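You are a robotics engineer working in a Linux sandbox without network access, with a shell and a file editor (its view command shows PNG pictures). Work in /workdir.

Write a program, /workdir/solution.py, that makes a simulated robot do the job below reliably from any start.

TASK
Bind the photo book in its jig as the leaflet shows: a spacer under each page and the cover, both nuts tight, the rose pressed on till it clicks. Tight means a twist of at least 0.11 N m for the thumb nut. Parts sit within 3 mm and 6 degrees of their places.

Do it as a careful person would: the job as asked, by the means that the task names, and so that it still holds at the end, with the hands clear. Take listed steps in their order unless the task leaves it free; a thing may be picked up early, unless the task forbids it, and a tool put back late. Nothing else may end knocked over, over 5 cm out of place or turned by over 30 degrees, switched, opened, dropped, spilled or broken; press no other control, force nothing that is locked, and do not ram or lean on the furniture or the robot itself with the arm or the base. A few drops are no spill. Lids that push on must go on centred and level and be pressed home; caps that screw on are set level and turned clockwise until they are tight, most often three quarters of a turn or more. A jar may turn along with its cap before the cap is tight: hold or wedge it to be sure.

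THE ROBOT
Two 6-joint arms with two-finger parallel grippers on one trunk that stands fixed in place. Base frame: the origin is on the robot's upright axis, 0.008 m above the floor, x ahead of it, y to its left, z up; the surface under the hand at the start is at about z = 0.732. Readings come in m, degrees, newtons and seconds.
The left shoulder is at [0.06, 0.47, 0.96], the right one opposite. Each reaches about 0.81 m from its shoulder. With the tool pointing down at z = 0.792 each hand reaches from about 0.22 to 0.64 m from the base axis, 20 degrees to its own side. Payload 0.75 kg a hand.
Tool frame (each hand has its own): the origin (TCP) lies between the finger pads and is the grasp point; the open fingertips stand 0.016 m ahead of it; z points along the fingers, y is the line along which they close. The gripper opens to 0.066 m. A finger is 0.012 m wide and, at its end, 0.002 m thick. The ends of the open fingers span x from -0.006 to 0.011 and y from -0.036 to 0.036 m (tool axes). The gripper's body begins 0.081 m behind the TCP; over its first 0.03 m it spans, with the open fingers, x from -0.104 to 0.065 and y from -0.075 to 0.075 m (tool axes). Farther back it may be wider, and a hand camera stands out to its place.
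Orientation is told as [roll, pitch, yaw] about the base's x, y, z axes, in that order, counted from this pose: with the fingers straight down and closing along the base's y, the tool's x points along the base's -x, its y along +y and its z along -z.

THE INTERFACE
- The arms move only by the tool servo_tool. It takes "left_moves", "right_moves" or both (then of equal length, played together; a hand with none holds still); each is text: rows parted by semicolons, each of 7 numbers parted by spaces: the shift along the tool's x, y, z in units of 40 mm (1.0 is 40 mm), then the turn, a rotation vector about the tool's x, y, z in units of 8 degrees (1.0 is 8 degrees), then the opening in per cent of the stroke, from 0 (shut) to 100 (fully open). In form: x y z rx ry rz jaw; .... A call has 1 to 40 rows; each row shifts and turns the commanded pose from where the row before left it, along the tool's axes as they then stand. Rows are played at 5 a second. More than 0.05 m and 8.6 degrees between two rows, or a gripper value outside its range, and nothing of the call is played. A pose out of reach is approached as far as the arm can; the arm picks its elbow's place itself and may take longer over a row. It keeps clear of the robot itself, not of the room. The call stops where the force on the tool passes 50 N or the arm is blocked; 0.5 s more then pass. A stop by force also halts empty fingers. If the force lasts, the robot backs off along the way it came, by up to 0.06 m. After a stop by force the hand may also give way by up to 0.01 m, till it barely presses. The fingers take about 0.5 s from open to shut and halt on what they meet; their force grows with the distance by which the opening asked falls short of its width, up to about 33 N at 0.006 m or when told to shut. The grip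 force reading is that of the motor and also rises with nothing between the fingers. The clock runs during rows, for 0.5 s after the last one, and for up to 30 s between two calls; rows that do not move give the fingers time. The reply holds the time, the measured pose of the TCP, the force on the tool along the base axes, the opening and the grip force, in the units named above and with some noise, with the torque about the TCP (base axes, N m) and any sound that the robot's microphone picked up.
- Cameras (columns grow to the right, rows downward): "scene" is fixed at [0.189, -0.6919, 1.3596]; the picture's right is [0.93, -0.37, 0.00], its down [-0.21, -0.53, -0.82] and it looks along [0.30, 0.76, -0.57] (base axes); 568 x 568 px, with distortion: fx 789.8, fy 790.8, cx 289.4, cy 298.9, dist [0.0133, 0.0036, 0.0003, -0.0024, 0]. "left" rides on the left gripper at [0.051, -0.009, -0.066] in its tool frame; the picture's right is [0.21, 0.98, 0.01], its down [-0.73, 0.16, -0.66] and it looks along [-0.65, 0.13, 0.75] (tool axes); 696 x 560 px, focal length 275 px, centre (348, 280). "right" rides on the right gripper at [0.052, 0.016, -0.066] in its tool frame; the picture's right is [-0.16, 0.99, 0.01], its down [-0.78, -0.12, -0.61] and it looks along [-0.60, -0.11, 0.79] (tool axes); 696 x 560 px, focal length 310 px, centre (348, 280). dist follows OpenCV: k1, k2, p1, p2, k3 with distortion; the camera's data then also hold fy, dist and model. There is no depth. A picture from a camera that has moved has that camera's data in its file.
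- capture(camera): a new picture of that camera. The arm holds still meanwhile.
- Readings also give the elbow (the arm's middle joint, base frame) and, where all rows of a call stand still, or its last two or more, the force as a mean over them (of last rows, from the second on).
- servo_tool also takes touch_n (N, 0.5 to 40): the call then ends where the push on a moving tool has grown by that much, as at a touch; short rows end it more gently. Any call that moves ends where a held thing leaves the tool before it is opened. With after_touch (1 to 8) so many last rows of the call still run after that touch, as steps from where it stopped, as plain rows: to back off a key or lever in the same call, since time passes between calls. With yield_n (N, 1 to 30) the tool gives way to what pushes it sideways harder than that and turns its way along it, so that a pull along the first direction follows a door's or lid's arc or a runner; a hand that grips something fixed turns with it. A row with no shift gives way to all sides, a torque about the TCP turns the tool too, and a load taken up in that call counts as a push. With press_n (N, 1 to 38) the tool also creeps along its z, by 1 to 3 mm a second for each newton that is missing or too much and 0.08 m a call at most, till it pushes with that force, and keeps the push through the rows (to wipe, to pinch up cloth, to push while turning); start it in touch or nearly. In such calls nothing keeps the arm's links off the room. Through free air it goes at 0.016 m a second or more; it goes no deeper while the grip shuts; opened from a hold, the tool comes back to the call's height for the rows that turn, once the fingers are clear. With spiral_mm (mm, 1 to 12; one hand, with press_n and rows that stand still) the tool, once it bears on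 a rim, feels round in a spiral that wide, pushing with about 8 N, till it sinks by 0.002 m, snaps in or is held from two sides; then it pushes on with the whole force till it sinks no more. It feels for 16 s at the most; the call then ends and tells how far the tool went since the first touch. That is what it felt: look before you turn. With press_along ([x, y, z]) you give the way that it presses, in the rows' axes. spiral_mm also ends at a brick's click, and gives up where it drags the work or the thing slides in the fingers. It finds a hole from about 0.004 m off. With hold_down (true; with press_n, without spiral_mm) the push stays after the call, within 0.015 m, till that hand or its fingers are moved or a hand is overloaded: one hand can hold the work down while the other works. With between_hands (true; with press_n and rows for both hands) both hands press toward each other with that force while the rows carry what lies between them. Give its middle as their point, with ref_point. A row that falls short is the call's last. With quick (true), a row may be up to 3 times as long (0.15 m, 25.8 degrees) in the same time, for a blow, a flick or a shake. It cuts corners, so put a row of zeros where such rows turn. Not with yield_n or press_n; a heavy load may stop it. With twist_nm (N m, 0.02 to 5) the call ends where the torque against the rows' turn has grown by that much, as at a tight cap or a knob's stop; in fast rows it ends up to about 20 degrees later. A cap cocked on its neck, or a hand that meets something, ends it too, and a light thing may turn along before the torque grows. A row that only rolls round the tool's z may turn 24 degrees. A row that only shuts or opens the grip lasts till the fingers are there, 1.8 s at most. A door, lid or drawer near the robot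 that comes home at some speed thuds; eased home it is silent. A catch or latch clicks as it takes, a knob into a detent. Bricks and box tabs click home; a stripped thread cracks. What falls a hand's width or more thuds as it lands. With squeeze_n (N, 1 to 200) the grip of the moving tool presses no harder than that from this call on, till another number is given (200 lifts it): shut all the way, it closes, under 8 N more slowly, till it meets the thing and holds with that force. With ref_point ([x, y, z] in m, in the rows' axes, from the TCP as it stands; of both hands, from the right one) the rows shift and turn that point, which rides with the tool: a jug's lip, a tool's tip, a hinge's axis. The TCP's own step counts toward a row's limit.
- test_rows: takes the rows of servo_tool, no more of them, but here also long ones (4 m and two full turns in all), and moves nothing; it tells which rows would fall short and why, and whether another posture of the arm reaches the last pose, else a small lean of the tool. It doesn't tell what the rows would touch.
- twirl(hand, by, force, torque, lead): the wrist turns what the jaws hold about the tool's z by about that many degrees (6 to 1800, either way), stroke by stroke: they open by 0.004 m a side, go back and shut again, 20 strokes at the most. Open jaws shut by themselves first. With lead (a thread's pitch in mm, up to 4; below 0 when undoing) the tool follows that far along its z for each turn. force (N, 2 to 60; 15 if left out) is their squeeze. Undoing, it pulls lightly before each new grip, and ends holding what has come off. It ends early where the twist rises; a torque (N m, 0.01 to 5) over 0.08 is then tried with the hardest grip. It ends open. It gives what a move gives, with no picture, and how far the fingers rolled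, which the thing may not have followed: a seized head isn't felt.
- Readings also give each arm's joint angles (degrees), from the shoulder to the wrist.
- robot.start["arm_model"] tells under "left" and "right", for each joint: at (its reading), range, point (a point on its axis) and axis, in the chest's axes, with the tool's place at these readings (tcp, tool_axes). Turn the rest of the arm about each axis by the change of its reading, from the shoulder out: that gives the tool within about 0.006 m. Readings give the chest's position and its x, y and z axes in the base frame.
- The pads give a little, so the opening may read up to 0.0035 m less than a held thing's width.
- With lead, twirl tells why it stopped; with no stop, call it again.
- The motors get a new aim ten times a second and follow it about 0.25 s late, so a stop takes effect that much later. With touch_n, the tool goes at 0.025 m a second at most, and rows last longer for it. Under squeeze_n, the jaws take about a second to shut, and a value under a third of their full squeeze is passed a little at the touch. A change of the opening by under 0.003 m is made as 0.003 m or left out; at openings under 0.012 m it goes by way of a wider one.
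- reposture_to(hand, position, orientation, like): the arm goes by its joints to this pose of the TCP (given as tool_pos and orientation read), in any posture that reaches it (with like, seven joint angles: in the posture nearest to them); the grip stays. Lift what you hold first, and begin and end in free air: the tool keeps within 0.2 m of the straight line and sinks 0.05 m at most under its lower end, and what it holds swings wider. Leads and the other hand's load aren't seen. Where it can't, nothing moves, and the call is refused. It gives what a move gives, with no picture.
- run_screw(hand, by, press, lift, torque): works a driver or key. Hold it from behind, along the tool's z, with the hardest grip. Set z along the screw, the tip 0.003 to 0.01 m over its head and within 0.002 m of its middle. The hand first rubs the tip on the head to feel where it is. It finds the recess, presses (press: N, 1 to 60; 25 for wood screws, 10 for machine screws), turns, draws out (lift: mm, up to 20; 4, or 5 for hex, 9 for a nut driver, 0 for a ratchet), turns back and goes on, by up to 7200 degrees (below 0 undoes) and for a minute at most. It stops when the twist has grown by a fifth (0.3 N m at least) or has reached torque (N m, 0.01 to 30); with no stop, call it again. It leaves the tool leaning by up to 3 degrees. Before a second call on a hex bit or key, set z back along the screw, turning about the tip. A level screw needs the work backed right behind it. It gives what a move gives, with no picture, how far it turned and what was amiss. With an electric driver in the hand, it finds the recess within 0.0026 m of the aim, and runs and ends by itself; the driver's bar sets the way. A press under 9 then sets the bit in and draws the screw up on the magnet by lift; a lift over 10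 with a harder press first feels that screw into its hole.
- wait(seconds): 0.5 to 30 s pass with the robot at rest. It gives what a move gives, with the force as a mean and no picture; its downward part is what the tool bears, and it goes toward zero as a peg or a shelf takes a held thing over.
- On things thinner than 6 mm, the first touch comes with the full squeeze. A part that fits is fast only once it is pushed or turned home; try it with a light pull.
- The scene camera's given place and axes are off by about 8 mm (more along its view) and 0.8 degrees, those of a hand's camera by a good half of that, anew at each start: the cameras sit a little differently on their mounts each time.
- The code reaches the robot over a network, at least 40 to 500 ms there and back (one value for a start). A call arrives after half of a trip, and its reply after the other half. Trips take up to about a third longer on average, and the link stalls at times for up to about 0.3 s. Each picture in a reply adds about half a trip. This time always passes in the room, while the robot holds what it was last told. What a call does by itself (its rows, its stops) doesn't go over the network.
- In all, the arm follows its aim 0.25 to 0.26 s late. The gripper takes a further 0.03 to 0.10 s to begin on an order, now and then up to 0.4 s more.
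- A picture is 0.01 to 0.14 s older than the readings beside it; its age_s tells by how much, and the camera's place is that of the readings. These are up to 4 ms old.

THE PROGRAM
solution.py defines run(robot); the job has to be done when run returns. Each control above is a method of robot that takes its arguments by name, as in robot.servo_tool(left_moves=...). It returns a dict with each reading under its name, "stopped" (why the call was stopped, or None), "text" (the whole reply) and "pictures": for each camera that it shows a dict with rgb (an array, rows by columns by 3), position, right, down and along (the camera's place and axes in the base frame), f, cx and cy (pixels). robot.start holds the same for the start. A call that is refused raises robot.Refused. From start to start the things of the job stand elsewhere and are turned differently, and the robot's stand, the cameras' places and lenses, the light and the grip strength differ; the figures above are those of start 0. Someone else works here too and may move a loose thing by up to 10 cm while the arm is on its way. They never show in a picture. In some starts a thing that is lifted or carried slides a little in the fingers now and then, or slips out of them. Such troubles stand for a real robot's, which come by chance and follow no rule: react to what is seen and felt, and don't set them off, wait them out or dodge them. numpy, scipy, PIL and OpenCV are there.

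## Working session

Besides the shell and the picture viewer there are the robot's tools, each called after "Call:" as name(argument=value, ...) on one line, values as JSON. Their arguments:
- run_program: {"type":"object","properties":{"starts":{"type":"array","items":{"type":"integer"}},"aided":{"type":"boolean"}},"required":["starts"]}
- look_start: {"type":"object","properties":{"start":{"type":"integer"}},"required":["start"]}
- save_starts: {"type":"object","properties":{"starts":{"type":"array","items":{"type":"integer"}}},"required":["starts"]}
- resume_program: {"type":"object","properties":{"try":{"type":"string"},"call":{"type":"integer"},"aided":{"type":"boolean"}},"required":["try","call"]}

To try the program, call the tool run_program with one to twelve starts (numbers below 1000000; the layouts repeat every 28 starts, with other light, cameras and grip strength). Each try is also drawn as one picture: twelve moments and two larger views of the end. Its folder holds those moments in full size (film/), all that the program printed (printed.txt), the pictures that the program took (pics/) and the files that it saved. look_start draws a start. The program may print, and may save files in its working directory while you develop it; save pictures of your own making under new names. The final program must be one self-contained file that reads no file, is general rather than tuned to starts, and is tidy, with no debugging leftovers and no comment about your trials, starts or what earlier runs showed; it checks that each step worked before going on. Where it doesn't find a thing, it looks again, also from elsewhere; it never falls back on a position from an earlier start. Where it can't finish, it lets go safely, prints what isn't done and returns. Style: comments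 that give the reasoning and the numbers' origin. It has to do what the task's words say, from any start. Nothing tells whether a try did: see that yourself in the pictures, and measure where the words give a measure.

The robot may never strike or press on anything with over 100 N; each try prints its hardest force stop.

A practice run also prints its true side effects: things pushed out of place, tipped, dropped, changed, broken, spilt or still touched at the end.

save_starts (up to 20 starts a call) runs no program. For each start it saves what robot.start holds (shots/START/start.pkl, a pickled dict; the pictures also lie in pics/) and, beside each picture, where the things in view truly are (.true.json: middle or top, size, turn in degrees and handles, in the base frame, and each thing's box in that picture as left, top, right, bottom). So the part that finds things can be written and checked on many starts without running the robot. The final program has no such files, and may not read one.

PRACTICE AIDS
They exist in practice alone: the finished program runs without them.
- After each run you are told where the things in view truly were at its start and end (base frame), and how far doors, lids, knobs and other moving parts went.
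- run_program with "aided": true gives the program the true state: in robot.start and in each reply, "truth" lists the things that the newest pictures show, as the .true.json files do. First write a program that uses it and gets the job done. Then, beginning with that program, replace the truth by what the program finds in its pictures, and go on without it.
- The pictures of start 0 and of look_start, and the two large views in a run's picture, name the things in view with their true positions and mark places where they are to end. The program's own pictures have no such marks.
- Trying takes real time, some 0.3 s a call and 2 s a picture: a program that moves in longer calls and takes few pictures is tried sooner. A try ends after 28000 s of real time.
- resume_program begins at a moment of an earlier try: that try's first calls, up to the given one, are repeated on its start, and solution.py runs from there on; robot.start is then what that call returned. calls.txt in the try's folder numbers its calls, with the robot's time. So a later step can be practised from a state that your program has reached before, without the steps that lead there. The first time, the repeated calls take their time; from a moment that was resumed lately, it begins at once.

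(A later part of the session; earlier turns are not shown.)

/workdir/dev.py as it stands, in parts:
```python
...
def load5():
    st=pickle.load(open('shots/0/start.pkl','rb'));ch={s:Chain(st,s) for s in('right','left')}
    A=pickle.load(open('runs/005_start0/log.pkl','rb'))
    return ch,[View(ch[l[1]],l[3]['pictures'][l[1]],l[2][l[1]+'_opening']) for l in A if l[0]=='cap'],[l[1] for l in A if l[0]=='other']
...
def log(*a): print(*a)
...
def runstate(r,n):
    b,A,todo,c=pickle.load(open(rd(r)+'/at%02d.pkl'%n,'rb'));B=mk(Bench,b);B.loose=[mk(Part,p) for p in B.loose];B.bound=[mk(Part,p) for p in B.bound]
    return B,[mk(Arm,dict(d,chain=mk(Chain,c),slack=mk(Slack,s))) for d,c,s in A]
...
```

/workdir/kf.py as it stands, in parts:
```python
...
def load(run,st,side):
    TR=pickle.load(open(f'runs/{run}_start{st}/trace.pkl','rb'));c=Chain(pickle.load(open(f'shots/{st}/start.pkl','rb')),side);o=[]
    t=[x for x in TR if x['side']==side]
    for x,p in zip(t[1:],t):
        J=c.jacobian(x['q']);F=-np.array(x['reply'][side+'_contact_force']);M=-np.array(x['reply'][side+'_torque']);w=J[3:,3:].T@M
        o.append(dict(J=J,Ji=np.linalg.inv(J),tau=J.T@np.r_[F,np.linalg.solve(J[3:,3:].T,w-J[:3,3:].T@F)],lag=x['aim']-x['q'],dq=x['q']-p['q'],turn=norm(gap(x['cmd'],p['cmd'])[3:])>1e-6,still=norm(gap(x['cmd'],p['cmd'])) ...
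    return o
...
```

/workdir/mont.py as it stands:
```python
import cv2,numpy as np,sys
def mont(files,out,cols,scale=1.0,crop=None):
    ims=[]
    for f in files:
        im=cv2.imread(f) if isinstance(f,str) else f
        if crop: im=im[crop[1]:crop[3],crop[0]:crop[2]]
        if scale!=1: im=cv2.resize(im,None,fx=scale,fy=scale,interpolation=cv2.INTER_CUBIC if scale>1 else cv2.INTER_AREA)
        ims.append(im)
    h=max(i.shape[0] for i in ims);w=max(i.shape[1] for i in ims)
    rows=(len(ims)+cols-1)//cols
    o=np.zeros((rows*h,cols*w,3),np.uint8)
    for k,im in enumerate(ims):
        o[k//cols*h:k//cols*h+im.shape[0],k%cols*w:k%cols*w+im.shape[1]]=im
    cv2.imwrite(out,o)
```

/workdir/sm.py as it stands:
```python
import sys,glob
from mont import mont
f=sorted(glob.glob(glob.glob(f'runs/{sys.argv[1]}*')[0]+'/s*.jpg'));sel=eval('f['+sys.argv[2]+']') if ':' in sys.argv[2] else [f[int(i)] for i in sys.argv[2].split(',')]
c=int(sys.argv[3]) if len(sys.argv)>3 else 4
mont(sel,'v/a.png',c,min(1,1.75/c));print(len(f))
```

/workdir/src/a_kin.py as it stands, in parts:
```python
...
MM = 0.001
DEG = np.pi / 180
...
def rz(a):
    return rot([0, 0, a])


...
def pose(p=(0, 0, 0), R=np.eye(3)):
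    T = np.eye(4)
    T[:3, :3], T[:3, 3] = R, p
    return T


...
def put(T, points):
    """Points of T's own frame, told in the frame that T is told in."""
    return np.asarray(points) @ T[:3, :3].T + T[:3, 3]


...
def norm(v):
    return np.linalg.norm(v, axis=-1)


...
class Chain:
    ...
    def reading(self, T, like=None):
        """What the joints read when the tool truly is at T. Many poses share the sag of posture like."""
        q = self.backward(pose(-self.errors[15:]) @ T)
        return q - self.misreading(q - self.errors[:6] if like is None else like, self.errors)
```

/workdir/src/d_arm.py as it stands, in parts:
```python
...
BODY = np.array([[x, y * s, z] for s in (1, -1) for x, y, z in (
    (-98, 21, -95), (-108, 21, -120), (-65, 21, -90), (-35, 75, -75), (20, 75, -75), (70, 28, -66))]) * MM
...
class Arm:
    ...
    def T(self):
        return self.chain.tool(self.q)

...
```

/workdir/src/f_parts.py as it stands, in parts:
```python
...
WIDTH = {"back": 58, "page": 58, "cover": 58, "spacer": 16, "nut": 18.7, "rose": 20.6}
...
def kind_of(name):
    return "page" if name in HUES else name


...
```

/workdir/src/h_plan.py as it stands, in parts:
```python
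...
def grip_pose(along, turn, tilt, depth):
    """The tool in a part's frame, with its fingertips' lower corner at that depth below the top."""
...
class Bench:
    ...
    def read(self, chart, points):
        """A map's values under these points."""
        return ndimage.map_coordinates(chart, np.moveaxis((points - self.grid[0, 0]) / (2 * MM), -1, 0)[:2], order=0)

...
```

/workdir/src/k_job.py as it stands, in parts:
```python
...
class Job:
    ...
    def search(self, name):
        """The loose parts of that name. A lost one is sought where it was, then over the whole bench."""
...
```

```bash
cd /workdir && cat src/d_arm.py
```

```text
# ------------------------------------------------------------------------------ motion

DOWN = np.diag([-1.0, 1.0, -1.0])       # the tool's axes at roll = pitch = yaw = 0
STROKE = 66 * MM
ROUNDING = np.array([0.03 * MM] * 3 + [0.03 * DEG] * 3)     # readings come in 0.1 mm and 0.1 degrees
# Joint ranges, a little inside arm_model's, and clear of the stretched elbow and wrist.
LOWEST = np.array([-150, -40, 24, -150, 12, -172]) * DEG
HIGHEST = np.array([150, 69, 150, 150, 122, 172]) * DEG
STEADY_ELBOW = 45 * DEG                 # any straighter, and the rows' scatter makes the hand bob by millimetres
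ROLL_FRICTION = 0.035                   # N m that the wrist reads when it rolls freely

# The gripper's outermost points in the tool's frame: motor housing, rail and camera.
BODY = np.array([[x, y * s, z] for s in (1, -1) for x, y, z in (
    (-98, 21, -95), (-108, 21, -120), (-65, 21, -90), (-35, 75, -75), (20, 75, -75), (70, 28, -66))]) * MM
TIPS = np.array([[-1.7, 0, 16.2], [8.1, 0, 16.2]]) * MM     # the corners of a fingertip
BEAM_FRONT, BEAM_TOP = 0.18, 0.89       # the beam under the shoulders, as test_rows shows it


def tool_axes(yaw, tilt):
    """Fingers down, then leant about the line they close along; tilt > 0 raises the camera."""
    return rz(yaw) @ DOWN @ ry(tilt)


def room(q):
    """How far a posture is from the nearest end of a joint's range; below 0 it is past it."""
    return np.minimum(q - LOWEST, HIGHEST - q).min(-1)


class Slack:
    """Kalman filter for the play between each joint's aim and its reading.

    Friction holds a soft joint still until its aim is some way off: (aim - reading) lies in
    a band, and at the band's edge while the joint turns. At the shoulder that band is worth
    2 cm of height. A motor's torque tells where in the band its joint stands. The state is
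    the bands' middles, their half widths, the chance error of the pose last commanded, and
    the places in the bands where the torques read zero, six numbers each.
    """

    # Figures of this type of arm, from sweeping each joint to and fro.
    SCATTER = np.array([0.44 * MM] * 3 + [0.18 * DEG] * 3)          # its repeatability
    HALF = np.array([0.16, 0.88, 0.38, 0.14, 0.2, 0.14]) * DEG
    SOFT = np.array([0, 0.27, 0.35, 1.2, 0.64, 0]) * DEG            # per N m
    TORQUE_DOUBT = np.array([9, 0.1, 0.06, 0.02, 0.045, 9]) * DEG   # waist and roll drown in noise

    def __init__(self):
        self.x = np.r_[np.zeros(6), self.HALF, np.zeros(12)]
        self.P = np.diag(np.r_[1.5 * self.HALF, 0.2 * self.HALF, self.SCATTER, 0.3 * self.HALF] ** 2)

    def age(self, travel, kept):
        """The bands drift as the posture changes (rad); a move keeps a share of the chance error."""
        keep = np.r_[np.ones(12), kept, np.ones(6)]
        drift = np.r_[self.HALF * [0.1, 0.3, 0.3, 0.3, 0.5, 0.3], self.HALF * 0.05, np.zeros(6), self.HALF * 0.05]
        fresh = travel * drift ** 2 + (1 - keep ** 2) * np.tile(self.SCATTER, 4) ** 2
        self.x *= keep
        self.P = self.P * np.outer(keep, keep) + np.diag(fresh)

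    def learn(self, lag, ways, torques, to_joints):
        """ways is 1 or -1 for each joint that was last dragged forward or back, else 0."""
        one, none = np.eye(6), np.zeros((6, 6))
        rounding = (to_joints * ROUNDING) @ (to_joints * ROUNDING).T
        self.weigh(np.c_[one, none, to_joints, one], lag - self.SOFT * torques, rounding + np.diag(self.TORQUE_DOUBT ** 2))
        place = (lag - self.x[:6] - to_joints @ self.x[12:18]) / self.x[6:12]
        ways = np.where(abs(place) > 1, np.sign(place), ways)
        used = (ways * place > 0.6) | ((ways != 0) & (self.SOFT == 0))
        doubt = rounding + np.diag((0.3 * np.minimum(self.HALF, 0.3 * DEG)) ** 2)
        self.weigh(np.c_[one, np.diag(ways), to_joints, none][used], lag[used], doubt[used][:, used])
        self.x[6:12] = np.maximum(self.x[6:12], 0.4 * self.HALF)

    def weigh(self, H, measured, doubt):
        S = H @ self.P @ H.T + doubt
        gain = np.linalg.solve(S, H @ self.P).T
        self.x += gain @ (measured - H @ self.x)
        self.P -= gain @ S @ gain.T


class Arm:
    """Moves one arm so that its readings, not its commands, arrive where they should."""

    def __init__(self, robot, side):
        self.robot, self.side = robot, side
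        self.sign = 1 if side == "left" else -1
        self.chain = Chain(robot.start, side)
        self.slack, self.dice, self.heard = Slack(), np.random.default_rng(0), ""
        self.read(robot.start)
        self.command, self.jaw = self.chain.forward(self.q), self.opening
        self.leaflet = np.array([-1, 0, 0, 1.0])        # its plane, once that has been seen

    def read(self, reply):
        axes = Rotation.from_euler("xyz", reply[self.side + "_orientation"], degrees=True).as_matrix()
        self.q = self.chain.backward(pose(reply[self.side + "_tool_pos"], axes @ DOWN))
        self.opening = reply[self.side + "_opening"]
        self.heard += str(reply.get("heard", ""))
        self.reply = reply
        if "heard" in reply: log('  HEARD',reply['heard'],reply['t']) #DBG

    @property
    def T(self):
        return self.chain.tool(self.q)

    @property
    def aim(self):
        return self.chain.backward(self.command)

    def torques(self):
        """The motors' torques. The torque reading sums up the wrist's; the force then gives the rest."""
        J = self.chain.jacobian(self.q)
        force = -np.array(self.reply[self.side + "_contact_force"])
        wrist = -np.linalg.solve(J[3:, 3:], self.reply[self.side + "_torque"])
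        return J.T @ np.r_[force, np.linalg.solve(J[3:, 3:].T, wrist - J[:3, 3:].T @ force)]

    def twist(self):
        """The torque against a clockwise turn about the vertical, from the roll joint, whose friction is least."""
        return (self.torques()[5] - ROLL_FRICTION) / np.linalg.solve(self.chain.jacobian(self.q)[3:, 3:], -UP)[2]

    def play(self, poses):
        """Sends commanded poses as rows, which the robot takes to 0.1 mm and 0.01 degrees."""
        rows, before = [], []
        for T in poses:
            step = gap(self.command, T)
            for left in range(1 + int(max(norm(step[:3]) / (44 * MM), norm(step[3:]) / (8 * DEG))), 0, -1):
                before.append(self.command)
                move = inv(self.command) @ T
                shift = np.round(move[:3, 3] / left / MM, 1)
                turn = np.round(turn_of(move[:3, :3]) / left / DEG, 2)
                self.command = self.command @ pose(shift * MM, rot(turn * DEG))
                numbers = [*shift / 40, *turn / 8, np.clip(100 * self.jaw / STROKE, 0, 100)]
                rows.append(" ".join(f"{n:.5f}" for n in numbers))
        for first in range(0, len(rows), 40):
            moves = {self.side + "_moves": ";".join(rows[first:first + 40])}
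            try:
                self.read(self.robot.servo_tool(**moves))
            except self.robot.Refused as refusal:
                self.command = before[first]
                raise Trouble(f"a move was refused: {refusal}") from refusal
            CALLS[0]+=1 #DBG
            if self.reply["stopped"] or "out of reach" in self.reply["text"]:
                self.command = self.chain.forward(self.q)       # the robot starts anew from here
                raise Trouble(f"the {self.side} arm stopped short: {self.reply['stopped'] or 'out of reach'}")

    def follow(self, path, learn=True, force=0):
        """Leads the readings along a path of postures, each aim ahead by its joint's play.

        With a force it bears down meanwhile. Each joint gets just its share of that, or the
        hand would slide outward.
        """
        # Every row scatters anew, which shakes a slow joint ahead by about that scatter.
        to_joints = np.linalg.inv(self.chain.jacobian(path[-1]))
        shaken = np.minimum(norm(to_joints * Slack.SCATTER), 0.6 * self.slack.x[6:12])
        middle, half = self.slack.x[:6], self.slack.x[6:12] - shaken
        first, last, lag, ways, poses = self.q, self.q, middle, np.zeros(6), []
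        for q in path:
            turning = abs(q - last) > 0.05 * DEG
            ways = np.where(turning, np.sign(q - last), ways)
            lag = np.where(turning, middle + ways * half, lag)
            last = np.where(turning, q, last)
            poses.append(self.chain.forward(q + lag - force * Slack.SOFT * self.chain.jacobian(q)[2]))
        self.slack.age(norm((last - first)[:3]) + norm((last - first)[3:]) / 4, np.zeros(6))
        self.play(poses + poses[-1:])
        if learn:
            self.slack.learn(self.aim - self.q, ways * (Slack.SOFT > 0), self.torques(), to_joints)

    def posture(self, T):
        q = self.chain.reading(T)
        if room(q) < min(room(self.q), 0) - 3 * DEG:
            raise Trouble(f"a pose is out of the {self.side} arm's reach")
        return q

    def travel(self, T):
        """Goes a long way to a true pose, turning about the vertical so that a held part stays level."""
        here, q = self.T, self.posture(T)
        R = T[:3, :3] @ here[:3, :3].T
        unwound = (q - self.q) @ [1, 0, 0, -0.5, 0, -1]     # the way round that the wrist's range allows
        yaw = unwound + wrap(np.arctan2(R[1, 0] - R[0, 1], R[0, 0] + R[1, 1]) - unwound)
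        step = np.r_[T[:3, 3] - here[:3, 3], turn_of(rz(-yaw) @ R)]

        def ways(bows, shares):
            poses = np.array([[nudged(nudged(here, s * step), np.r_[0, 0, 0, UP * s * yaw]) for s in shares]] * len(bows))
            poses[..., :3, 3] += bows[:, None] * np.sin(np.pi * shares)[:, None]
            return poses

        # The way bows aside, no farther than it takes to stay in reach and clear of the walls.
        bows = np.array([far * rz(k * 30 * DEG)[0] for far in np.arange(0, 0.27, 0.02) for k in range(12)])
        poses = ways(bows, np.linspace(0, 1, 30))
        margins = [(room(self.chain.reading(poses, q)) / DEG, 2), (self.from_walls(poses) / (4 * MM), 6)]
        short = sum(np.maximum(min(m[0, 0], m[0, -1], enough) - m.min(1), 0) for m, enough in margins)
        bow = bows[np.argmin(short + 5 * norm(bows))]
        rows = max((norm(step[:3]) + 2 * norm(bow)) / (25 * MM), np.max(abs(q - self.q)) / (5 * DEG))
        if norm(bow): log('      bow',bow/MM,'%.1f'%short.min()) #DBG
        self.follow([self.chain.reading(P) for P in ways(bow[None], eased(rows))[0]])

    def from_walls(self, T):
        """How far the gripper is from the leaflet and from the robot's own beam, for one pose or many."""
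        points = np.r_[BODY, TIPS] @ T[..., :3, :3].swapaxes(-1, -2) + T[..., None, :3, 3]
        beam = np.maximum(points[..., 0] - BEAM_FRONT, points[..., 2] - BEAM_TOP)
        return np.minimum(beam, points @ self.leaflet[:3] + self.leaflet[3]).min(-1)

    def glide(self, T, learn=True):
        """Goes straight to a true pose, to a millimetre or two."""
        here, step = self.T, gap(self.T, T)
        shares = eased(max(norm(step[:3]) / (8 * MM), norm(step[3:]) / (4 * DEG)))
        self.follow([self.posture(nudged(here, s * step)) for s in shares], learn)

    def nudge(self, T, learn=True):
        """One small correction toward a true pose.

        It only shifts the command, since a turn would add its own scatter. Shifts are tried
        on many likely versions of the joints' play, and the one that does best is sent.
        """
        J = self.chain.jacobian(self.q)
        to_joints, wanted = np.linalg.inv(J), gap(self.T, T)
        self.slack.age(0.01, np.repeat([0.45, 0.995], 3))
        x = self.dice.multivariate_normal(np.zeros(24), self.slack.P, 40, check_valid="ignore")
        x = self.slack.x + np.r_[x, -x]
        pull = self.aim - self.q - x[:, :6] - x[:, 12:18] @ to_joints.T
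        weights = np.array([1, 1, 0.4, 15 * MM, 15 * MM, 35 * MM])     # a turn counts by its lever
        best = self.dice.normal(size=(20, 3)) * [4 * MM, 4 * MM, 10 * MM] + wanted[:3]
        for _ in range(6):
            shifts = self.dice.multivariate_normal(best.mean(0), 2 * np.cov(best.T), 250, check_valid="ignore")
            drive = pull + (shifts @ to_joints[:, :3].T)[:, None]
            moved = drive - np.clip(drive, -x[:, 6:12], x[:, 6:12])
            best = shifts[np.argsort(np.sum(((moved @ J.T - wanted) * weights) ** 2, (1, 2)))[:20]]
        before = self.q
        self.play([nudged(self.command, np.r_[best[0], 0, 0, 0])] * 2)
        if learn:
            dragged = abs(self.q - before) > 0.02 * DEG + 4.5 * norm(to_joints * ROUNDING)
            self.slack.learn(self.aim - self.q, np.sign(self.q - before) * dragged, self.torques(), to_joints)

    def home_in(self, T, within, points=((0, 0, 0),), tries=12, height=1.5 * MM):
        """Nudges until these points of the tool's frame are that near their places, seen from above."""
        for count in range(tries + 1):
            miss = put(self.T, points) - put(T, points)
            if norm(miss[:, :2]).max() < within and abs(miss[:, 2].mean()) < height:
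                log('      home',count,gap(T,self.T)/U) #DBG
                return True
            if count % 4 == 1 and norm(gap(self.T, T)[3:]) > 0.9 * DEG:
                self.glide(T)
            elif count < tries:
                self.nudge(T)
        log('      nohome',gap(T,self.T)/U) #DBG
        return False

    def bear_down(self, q, force):
        """Pushes straight down at posture q, with at least that force."""
        torques = -force * self.chain.jacobian(q)[2]
        lag = self.slack.x[:6] + np.clip(torques / 0.2, -1, 1) * self.slack.x[6:12] + Slack.SOFT * torques
        self.play([self.chain.forward(q + lag)] * 2)

    def set_jaw(self, width):
        self.jaw = min(width, STROKE)
        self.play([self.command])

    def look(self):
        reply = self.robot.capture(camera=self.side)
        self.heard += str(reply.get("heard", ""))
        CALLS[0]+=1 #DBG
        return View(self.chain, reply["pictures"][self.side], self.opening)


def eased(rows):
    """Shares of a move, from above 0 to 1, that begin and end slowly so that nothing swings over."""
    return (1 - np.cos(np.linspace(0, np.pi, 6 + int(rows))[1:])) / 2
```

```bash
cd /workdir && for d in runs/03*; do grep -B12 -A1 'no longer where' $d/log.txt 2>/dev/null | grep 'cost\|no longer' | tr -s ' ' | cut -c1-70 | sed "s#^#${d:5} #" | head -6; done; cat > t.py <<'E'
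from dev import *
B,A=runstate('033_start30',11);print([a.leaflet for a in A]);print(pickle.load(open('shots/0/start.pkl','rb'))['arm_model']['right']['range'])
nut=[p for p in B.loose if p.kind=='nut'][0];print(nut.T[:3,3]/MM)
c=A[0].chain;print(c.upper,c.fore,c.hand)
for tilt in range(30,66,5):
    o=[]
    for short in (2,7):
        G=np.array([pose(R=rz(a*DEG))@grip_pose(0,0,tilt*DEG,(12-short)*MM) for a in range(0,360,5)]);T=nut.T@G
        q=c.reading(T);w=norm(T[:,:3,3]-T[:,:3,2]*c.hand-c.shoulder);k=w.argmin()
        o+=[(q[k]/DEG).round(),'over %.0f'%((w[k]-c.upper-c.fore)/MM),'low %.0f'%((put(T[k],BODY)[:,2].min()-B.table)/MM)]
    print(tilt,*o)
E
python t.py
```

```text
030_start14  56 spacer right cost 0.0 [264.71 -64.37 748.25] tilt 20 u -14 t 471.3
030_start14  58 TROUBLE mount the part is no longer where it was
030_start14  62 spacer left cost 0.0 [316.86 74.95 746.08] tilt 20 u -14 t 304.4
030_start14 141 TROUBLE tighten the part is no longer where it was
030_start14 142 TROUBLE tighten the part is no longer where it was
030_start14 143 TROUBLE tighten the part is no longer where it was
032_start32  0 spacer left cost 0.0 [322.75 14.57 745.61] tilt 20 u 14 t 120.1
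032_start32  2 TROUBLE mount the part is no longer where it was
032_start32  14 pink left cost 0.0 [522.52 166.59 743.91] tilt 20 u -14 t 194.6
032_start32  16 TROUBLE mount the part is no longer where it was
032_start32  20 pink left cost 0.3 [522.54 166.7 743.91] tilt 20 u -14 t 277.8
032_start32  30 spacer right cost 0.0 [ 311.72 -142.19 745.08] tilt 20 u 14 t 249.
032_start43 224 RESEAT cost 0.6
032_start43 229 TROUBLE tighten the part is no longer where it was
032_start45 128 nut right cost 11.0 [505.08 -60.79 746.93] tilt 35 u -8 t 622.3
032_start45 130 TROUBLE mount the part is no longer where it was
033_start13 105 cover left cost 0.0 [387.95 161.75 753.18] tilt 20 u -14 t 466.8
033_start13 107 TROUBLE mount the part is no longer where it was
033_start13 111 cover left cost 0.4 [413.66 155.78 753.17] tilt 25 u -6 t 831.9
033_start30 101 nut right cost 4.9 [574.91 -76.39 758.98] tilt 20 u -4 t 780.6
033_start30 104 TROUBLE mount the part is no longer where it was
033_start38  51 spacer right cost 0.0 [ 384.37 -101.73 737.79] tilt 20 u 15 t 517.
033_start38  53 TROUBLE mount the part is no longer where it was
033_start38  57 spacer right cost 0.0 [414.52 -97.53 731.2 ] tilt 20 u 15 t 558.9
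[array([-0.9 , -0.01,  0.44,  0.29]), array([-0.9 , -0.01,  0.44,  0.29])]
[[-175.0, 175.0], [-104.0, 70.0], [0.0, 0.0], [2.0, 178.0], [-175.0, 175.0], [-105.0, 126.0], [-175.0, 175.0]]
[620.51  -9.6  758.98]
0.3058729506852584 0.29994917566142115 0.1997346740084117Traceback (most recent call last):
  File "/workdir/t.py", line 9, in <module>
    q=c.reading(T);w=norm(T[:,:3,3]-T[:,:3,2]*c.hand-c.shoulder);k=w.argmin()
  File "/workdir/src/a_kin.py", line 179, in reading
    return q - self.misreading(q - self.errors[:6] if like is None else like, self.errors)
               ~~~~~~~~~~~~~~~^^^^^^^^^^^^^^^^^^^^^^^^^^^^^^^^^^^^^^^^^^^^^^^^^^^^^^^^^^^^
  File "/workdir/src/a_kin.py", line 160, in misreading
    points, axes, T = self.links(q)
                      ~~~~~~~~~~^^^
  File "/workdir/src/a_kin.py", line 125, in links
    waist = rz(q[0])
  File "/workdir/src/a_kin.py", line 45, in rz
    return rot([0, 0, a])
  File "/workdir/src/a_kin.py", line 33, in rot
    return cv2.Rodrigues(np.asarray(vector, float))[0]
                         ~~~~~~~~~~^^^^^^^^^^^^^^^
ValueError: setting an array element with a sequence. The requested array has an inhomogeneous shape after 1 dimensions. The detected shape was (3,) + inhomogeneous part.
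```

```bash
cd /workdir && sed -i 's/q=c.reading(T);/q=c.reading(T,np.array([40,65,30,0,60,0])*DEG);/' t.py && python t.py | tail -7; python sm.py 033_start30 171,172,173 3
```

```text
35 [ 39.  78.  20.  -0.  48. 178.] over -3 low 38 [ 39.  77.  20.  -0.  48. 178.] over -3 low 43
40 [ 39.  70.  38.   0.  33. 178.] over -17 low 25 [ 39.  69.  38.   0.  33. 178.] over -17 low 30
45 [ 39.  67.  47.   1.  22. 177.] over -30 low 12 [ 39.  66.  47.   1.  22. 177.] over -30 low 17
50 [ 39.  65.  53.   2.  12. 176.] over -41 low -1 [ 39.  64.  53.   2.  13. 176.] over -42 low 4
55 [ 39.  64.  58.  11.   3. 167.] over -50 low -13 [ 39.  64.  58.  10.   4. 168.] over -51 low -8
60 [ 39.  65.  61. 174.   6.   4.] over -58 low -26 [ 39.  64.  62. 173.   6.   5.] over -59 low -21
65 [ 39.  65.  63. 177.  14.   1.] over -63 low -39 [ 39.  65.  64. 177.  14.   1.] over -64 low -34
195
```

View /workdir/v/a.png

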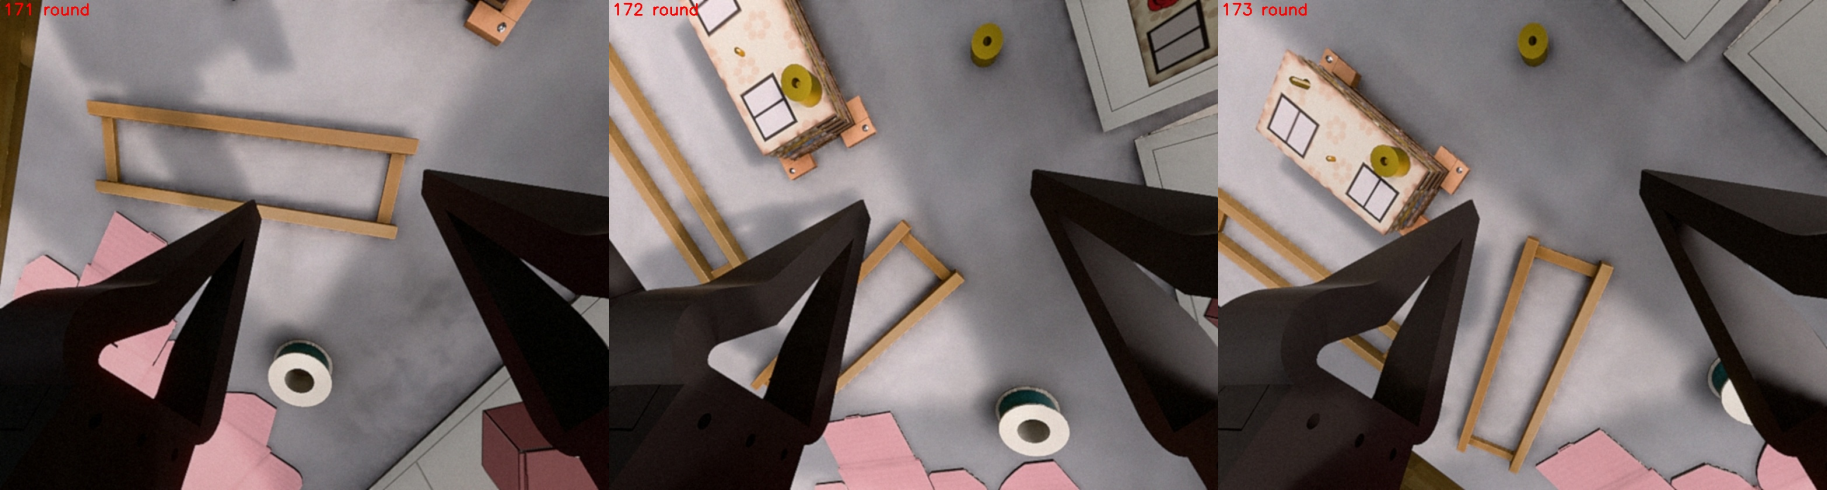

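```bash
cd /workdir && grep -B30 'left the tool' runs/03*/log.txt | grep 'cost\|left the tool\|shut' | tr -s ' ' | cut -c6-110 | tail -16; cat > t.py <<'E'
from dev import *
import re
R=[];Qs={}
for d in sorted(glob.glob('runs/03[23]*')):
    L=open(d+'/log.txt').read().split('\n');cur=None
    for l in L:
        m=re.match(r'\s*(\d+) (\w+) (left|right) cost \S+ (STOP)?.*tilt (\d+) u (-?\d+)',l)
        if m:
            cur=None if m[4] or m[2] in('nut','rose') else dict(d=d,name=m[2],tilt=int(m[5]),u=int(m[6]),miss=0,holds=[],q=[])
            if cur: R.append(cur)
        elif cur:
            if 'MISSED' in l: cur['miss']+=1
            if '  hold' in l: cur['holds'].append(int(l.split()[0]))
            if '  book' in l and len(cur['holds'])==2 and not cur['q']: cur['q'].append(float(l.split('q')[-1]))
R=[r for r in R if len(r['holds'])>2 and r['q']]
for r in R: r['el']=pickle.load(open(f"{r['d']}/s{r['holds'][1]:03d}.pkl",'rb'))[0]['q'][2]/DEG
for lo,hi in((20,35),(35,40),(40,45),(45,55),(55,70),(70,120)):
    S=[r for r in R if lo<=r['el']<hi and 'start16' not in r['d']];print(lo,hi,len(S),sum(r['miss']>0 for r in S),sum(r['miss'] for r in S),[(r['miss']) for r in R if lo<=r['el']<hi and 'start16' in r['d']])
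for lo,hi in((0,18),(18,23),(23,33),(33,50)):
    S=[r for r in R if lo<=r['tilt']<hi and 'start16' not in r['d']];print('tilt',lo,hi,len(S),sum(r['miss']>0 for r in S),sum(r['miss'] for r in S))
for sp in (0,1): print(np.percentile([r['q'][0] for r in R if (r['name']=='spacer')==sp],[2,5,10,25,50,75,95]))
E
python t.py; sed -n 60,133p src/c_fit.py
```

```text
033_start1/log.txt- 24 shut op 14.8 gf 32.9 F [3.7, -14.0, 5.5] M [0.21, 0.25, 0.13]
033_start1/log.txt- 31 blue right cost 13.6 [ 501.08 -160.72 756.78] tilt 20 u 34 t 239.4
033_start1/log.txt- 34 shut op 55.8 gf 33.5 F [-10.9, -10.6, 4.3] M [-0.14, 0.3, -0.05]
033_start1/log.txt: 34 TROUBLE mount the right arm stopped short: stopped in row 11 (right hand): the hel
033_start36/log.txt- 3 shut op 13.8 gf 32.8 F [2.6, -1.1, 3.6] M [0.03, 0.33, -0.08]
033_start36/log.txt- 9 pink left cost 3.0 [544.96 180.23 745.54] tilt 30 u -26 t 198.3
033_start36/log.txt- 12 shut op 53.2 gf 32.9 F [-11.4, 3.0, 3.2] M [0.13, -0.24, 0.09]
033_start36/log.txt: 12 TROUBLE mount the left arm stopped short: stopped in row 9 (left hand): the held 
20 35 2 2 7 []
35 40 5 2 5 [0, 9, 0, 9, 4, 9]
40 45 26 8 13 [1, 4, 1, 0]
45 55 38 7 7 [0, 9, 9, 9, 9, 9, 0, 0]
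55 70 54 10 11 []
70 120 63 2 2 []
tilt 0 18 7 3 3
tilt 18 23 135 17 22
tilt 23 33 35 6 10
tilt 33 50 11 5 10
[0. 0. 0. 0. 0. 0. 0.]
[0.15 0.2  0.55 0.68 0.81 0.88 0.94]
def find_edges(view, shape, T, scale, reach):
    """Seeks the picture's edge across each edge point of the shape, up to reach (m) away.

    Gives the points, their normals in the picture, where along these the edges lie (px),
    how far that is from the shape (px), and how clear each edge is (0 to 1).
    """
    rows = shape.edges(put(inv(T), view.T[:3, 3]) / (MM * scale))
    at, ahead, out = (view.pixels(put(T, (rows[:, :3] + d) * MM * scale))
                      for d in (0, rows[:, 3:6] / 10, rows[:, 6:9] / 10))
    seen = view.sees(at)
    rows, at, tangent, out = rows[seen], at[seen], (ahead - at)[seen], (out - at)[seen]
    if len(rows) == 0:
        return None
    tangent /= norm(tangent)[:, None] + 1e-9
    normal = tangent[:, ::-1] * [1, -1]
    normal *= np.where(np.sum(normal * out, 1) < 0, -1, 1)[:, None]
    span = max(1.5, reach * view.f / norm(view.T[:3, 3] - T[:3, 3]))
    steps = np.arange(-int(2 * span) - 3, int(2 * span) + 4) / 2
    line = at[:, None] + steps[:, None] * normal[:, None]
    profile = sum(sample(view.rgb, line + k * tangent[:, None]).astype(float) for k in (-1.5, -0.5, 0.5, 1.5)) / 4
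    slope = profile[:, 2:] - profile[:, :-2]
    steep = norm(slope) / np.sqrt(3)
    # An edge between two dark things counts for more than the same step between light ones.
    strength = steep / np.sqrt((profile[:, 1:-1].mean(-1) + 15) / 128)
    shade = rows[:, 9:10] * (reach > 0.8 * MM)      # it only guides the search, since glare can reverse it
    peak = ((steep[:, 1:-1] >= steep[:, 2:]) & (steep[:, 1:-1] > steep[:, :-2])
            & (slope[:, 1:-1].sum(-1) * shade <= 0) & view.sees(line)[:, 2:-2])
    merit = peak * np.minimum(strength[:, 1:-1], 25) * np.exp(-(steps[2:-2] / span) ** 2)
    i, k = np.arange(len(rows)), merit.argmax(1) + 1
    a, b, c = steep[i, k - 1], steep[i, k], steep[i, k + 1]
    off = steps[k + 1] + np.clip((a - c) / np.minimum(a - 2 * b + c, -1e-6) / 4, -0.25, 0.25)
    clear = np.clip((strength[i, k] - 2) / 5, 0, 1) * peak[i, k - 1]        # the grain is 1 to 2 levels
    return rows[:, :3] * MM, normal, np.sum(normal * at, 1) + off, off, clear


class Fit:
    """A shape's pose, refined until its edges lie on those of the pictures.

    spread tells how far the pose may be from its first guess, along and about the part's own
    axes, and in scale. quality is the share of the edge points in view that found an edge.
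    """

    def __init__(self, views, shape, T, scale, spread, reaches=(4, 2.5, 1.5, 1, 0.7)):
        guess, first_scale = T, scale
        axes = np.eye(7)
        axes[:3, :3] = axes[3:6, 3:6] = T[:3, :3]
        prior = axes @ np.diag(1 / np.square(spread)) @ axes.T
        for reach in reaches:
            found = [(v, find_edges(v, shape, T, scale, reach * MM)) for v in views]
            for soften in (1, 0.5, 0.25):
                H, g = prior.copy(), prior @ np.r_[gap(guess, T), scale - first_scale]
                for view, edges in found:
                    if edges is None:
                        continue
                    points, normal, target, _, clear = edges
                    arm = points @ T[:3, :3].T
                    p = put(inv(view.T), arm * scale + T[:3, 3])
                    flat = np.sum(normal * p[:, :2], 1) / p[:, 2]
                    miss = flat * view.f + normal @ view.centre - target
                    J = (np.c_[normal, -flat] * view.f / p[:, 2:]) @ view.T[:3, :3].T
                    J = np.c_[J, np.cross(arm * scale, J), np.sum(J * arm, 1)]
                    blur = np.maximum(0.5, soften * reach * MM * view.f / p[:, 2])
                    weight = clear / (1 + (miss / blur) ** 2) ** 2
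                    H += (J.T * weight) @ J
                    g += (J.T * weight) @ miss
                step = -np.linalg.solve(H, g)
                T, scale = nudged(T, step), scale + step[6]
        self.T, self.scale = T, scale
        found = [find_edges(v, shape, T, scale, 0) for v in views]
        hits = np.concatenate([[0]] + [e[4] * np.exp(-(e[3] / 1.2) ** 4) for e in found if e is not None])
        self.seen = len(hits) / len(shape.rows)
        self.quality = hits.mean() * min(1, self.seen / 0.3)
```

```bash
cd /workdir && cat > t.py <<'E'
from dev import *
import re
R=[]
for d in sorted(glob.glob('runs/03[123]*')):
    L=open(d+'/log.txt').read().split('\n');cur=None
    m=re.search(r'scale (\S+)',L[0])
    if not m: continue
    sc=float(m[1])
    for i,l in enumerate(L):
        m=re.match(r'\s*(\d+) (\w+) (left|right) cost \S+ (STOP)?.*tilt (\d+) u (-?\d+)',l)
        if m: cur=m
        if 'RESEAT' in l or 'INJECT' in l: cur=None
        if cur and '  shut' in l:
            k=kind_of(cur[2]);f=lambda s:[float(x) for x in s.split('[')[1].split(']')[0].split()]
            h=f(L[i+1]) if ' hold' in L[i+1] else [99]*6
            R.append((k,float(l.split()[3])-WIDTH[k]*sc,f(L[i-1])[2],h[2],np.hypot(h[3],h[4]),int(cur[5]),int(cur[6]),d[5:]));cur=None
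for ks in (('page','cover'),('spacer',)):
    S=sorted([r for r in R if r[0] in ks],key=lambda r:r[1]);print(len(S),np.percentile([r[1] for r in S],[1,5,25,50,75,95]),np.percentile([r[2] for r in S],[5,25,50,75,95]))
    for r in S[:7]+[r for r in S[7:] if r[4]>2.5 or abs(r[3])>1.5]: print('  ',np.array(r[1:7]),r[7])
E
python t.py; grep -A8 ' 9 pink left cost 3.0' runs/033_start36/log.txt | cut -c1-120
```

```text
167 [-20.19  -1.5   -1.34  -1.24  -1.14  -1.02] [-0.71 -0.08  0.21  0.53  1.12]
   [-57.83   0.05  99.   140.01  35.   -58.  ] 032_start10
   [-56.2    0.72  99.   140.01  35.   -57.  ] 032_start13
   [ -1.64   0.67   0.05   0.09  25.   -26.  ] 032_start9
   [-1.57  0.64 -0.05  0.28 20.   15.  ] 033_start10
   [-1.57  1.28  0.31  0.31 25.   36.  ] 033_start10
   [ -1.53   0.57  -0.21   0.11  20.   -14.  ] 033_start41
   [-1.53  0.44 -0.08  0.14 20.   -5.  ] 033_start41
   [ -1.5    1.4   99.   140.01  20.    34.  ] 033_start1
   [ -1.32  -0.16  99.   140.01  30.   -26.  ] 033_start36
   [-1.1  -0.32 -1.87  3.51 35.   38.  ] 031_start16
158 [-1.47 -1.44 -1.28 -1.2  -1.11 -0.92] [-0.8  -0.22  0.18  0.61  1.21]
   [-15.78   3.9   99.   140.01  15.    34.  ] 033_start16
   [-1.47  0.67  0.18  0.67 20.   15.  ] 032_start9
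   [-1.47  0.42 -0.31  0.27 20.    5.  ] 032_start9
   [-1.47  0.59  0.32  1.57 20.   15.  ] 032_start9
   [-1.44  0.81  0.03  0.67 20.   14.  ] 032_start43
   [ -1.44   0.1   -0.13   0.92  20.   -14.  ] 032_start43
   [-1.44  0.   -0.05  0.69 20.   14.  ] 032_start43
   [ -0.92   1.42   0.12   3.18  35.   -46.  ] 031_start8
  9 pink left cost 3.0  [544.96 180.23 745.54] tilt 30 u -26 t 198.3
  9     book [ 0.12 -0.07 -0.03  0.    0.01  0.06] q0.94
  9     posts [ 0.04 -0.29 -0.3 ] q0.88 1.58
 10     see pink [ 0.1  -0.13  0.12  0.2  -0.08  0.08] z9.15 q0.91
 11     see pink [ 0.12 -0.21  0.16  0.02 -0.06 -0.04] z9.32 q0.91
 12       home 1 [-0.69 -0.31  0.06 -0.25 -0.16 -0.05]
 12       home 3 [ 0.05 -0.39 -0.16 -0.32  0.02  0.14]
 12     shut op 53.2 gf 32.9 F [-11.4, 3.0, 3.2] M [0.13, -0.24, 0.09]
 12   TROUBLE mount the left arm stopped short: stopped in row 9 (left hand): the held thing left the tool; the commande
```

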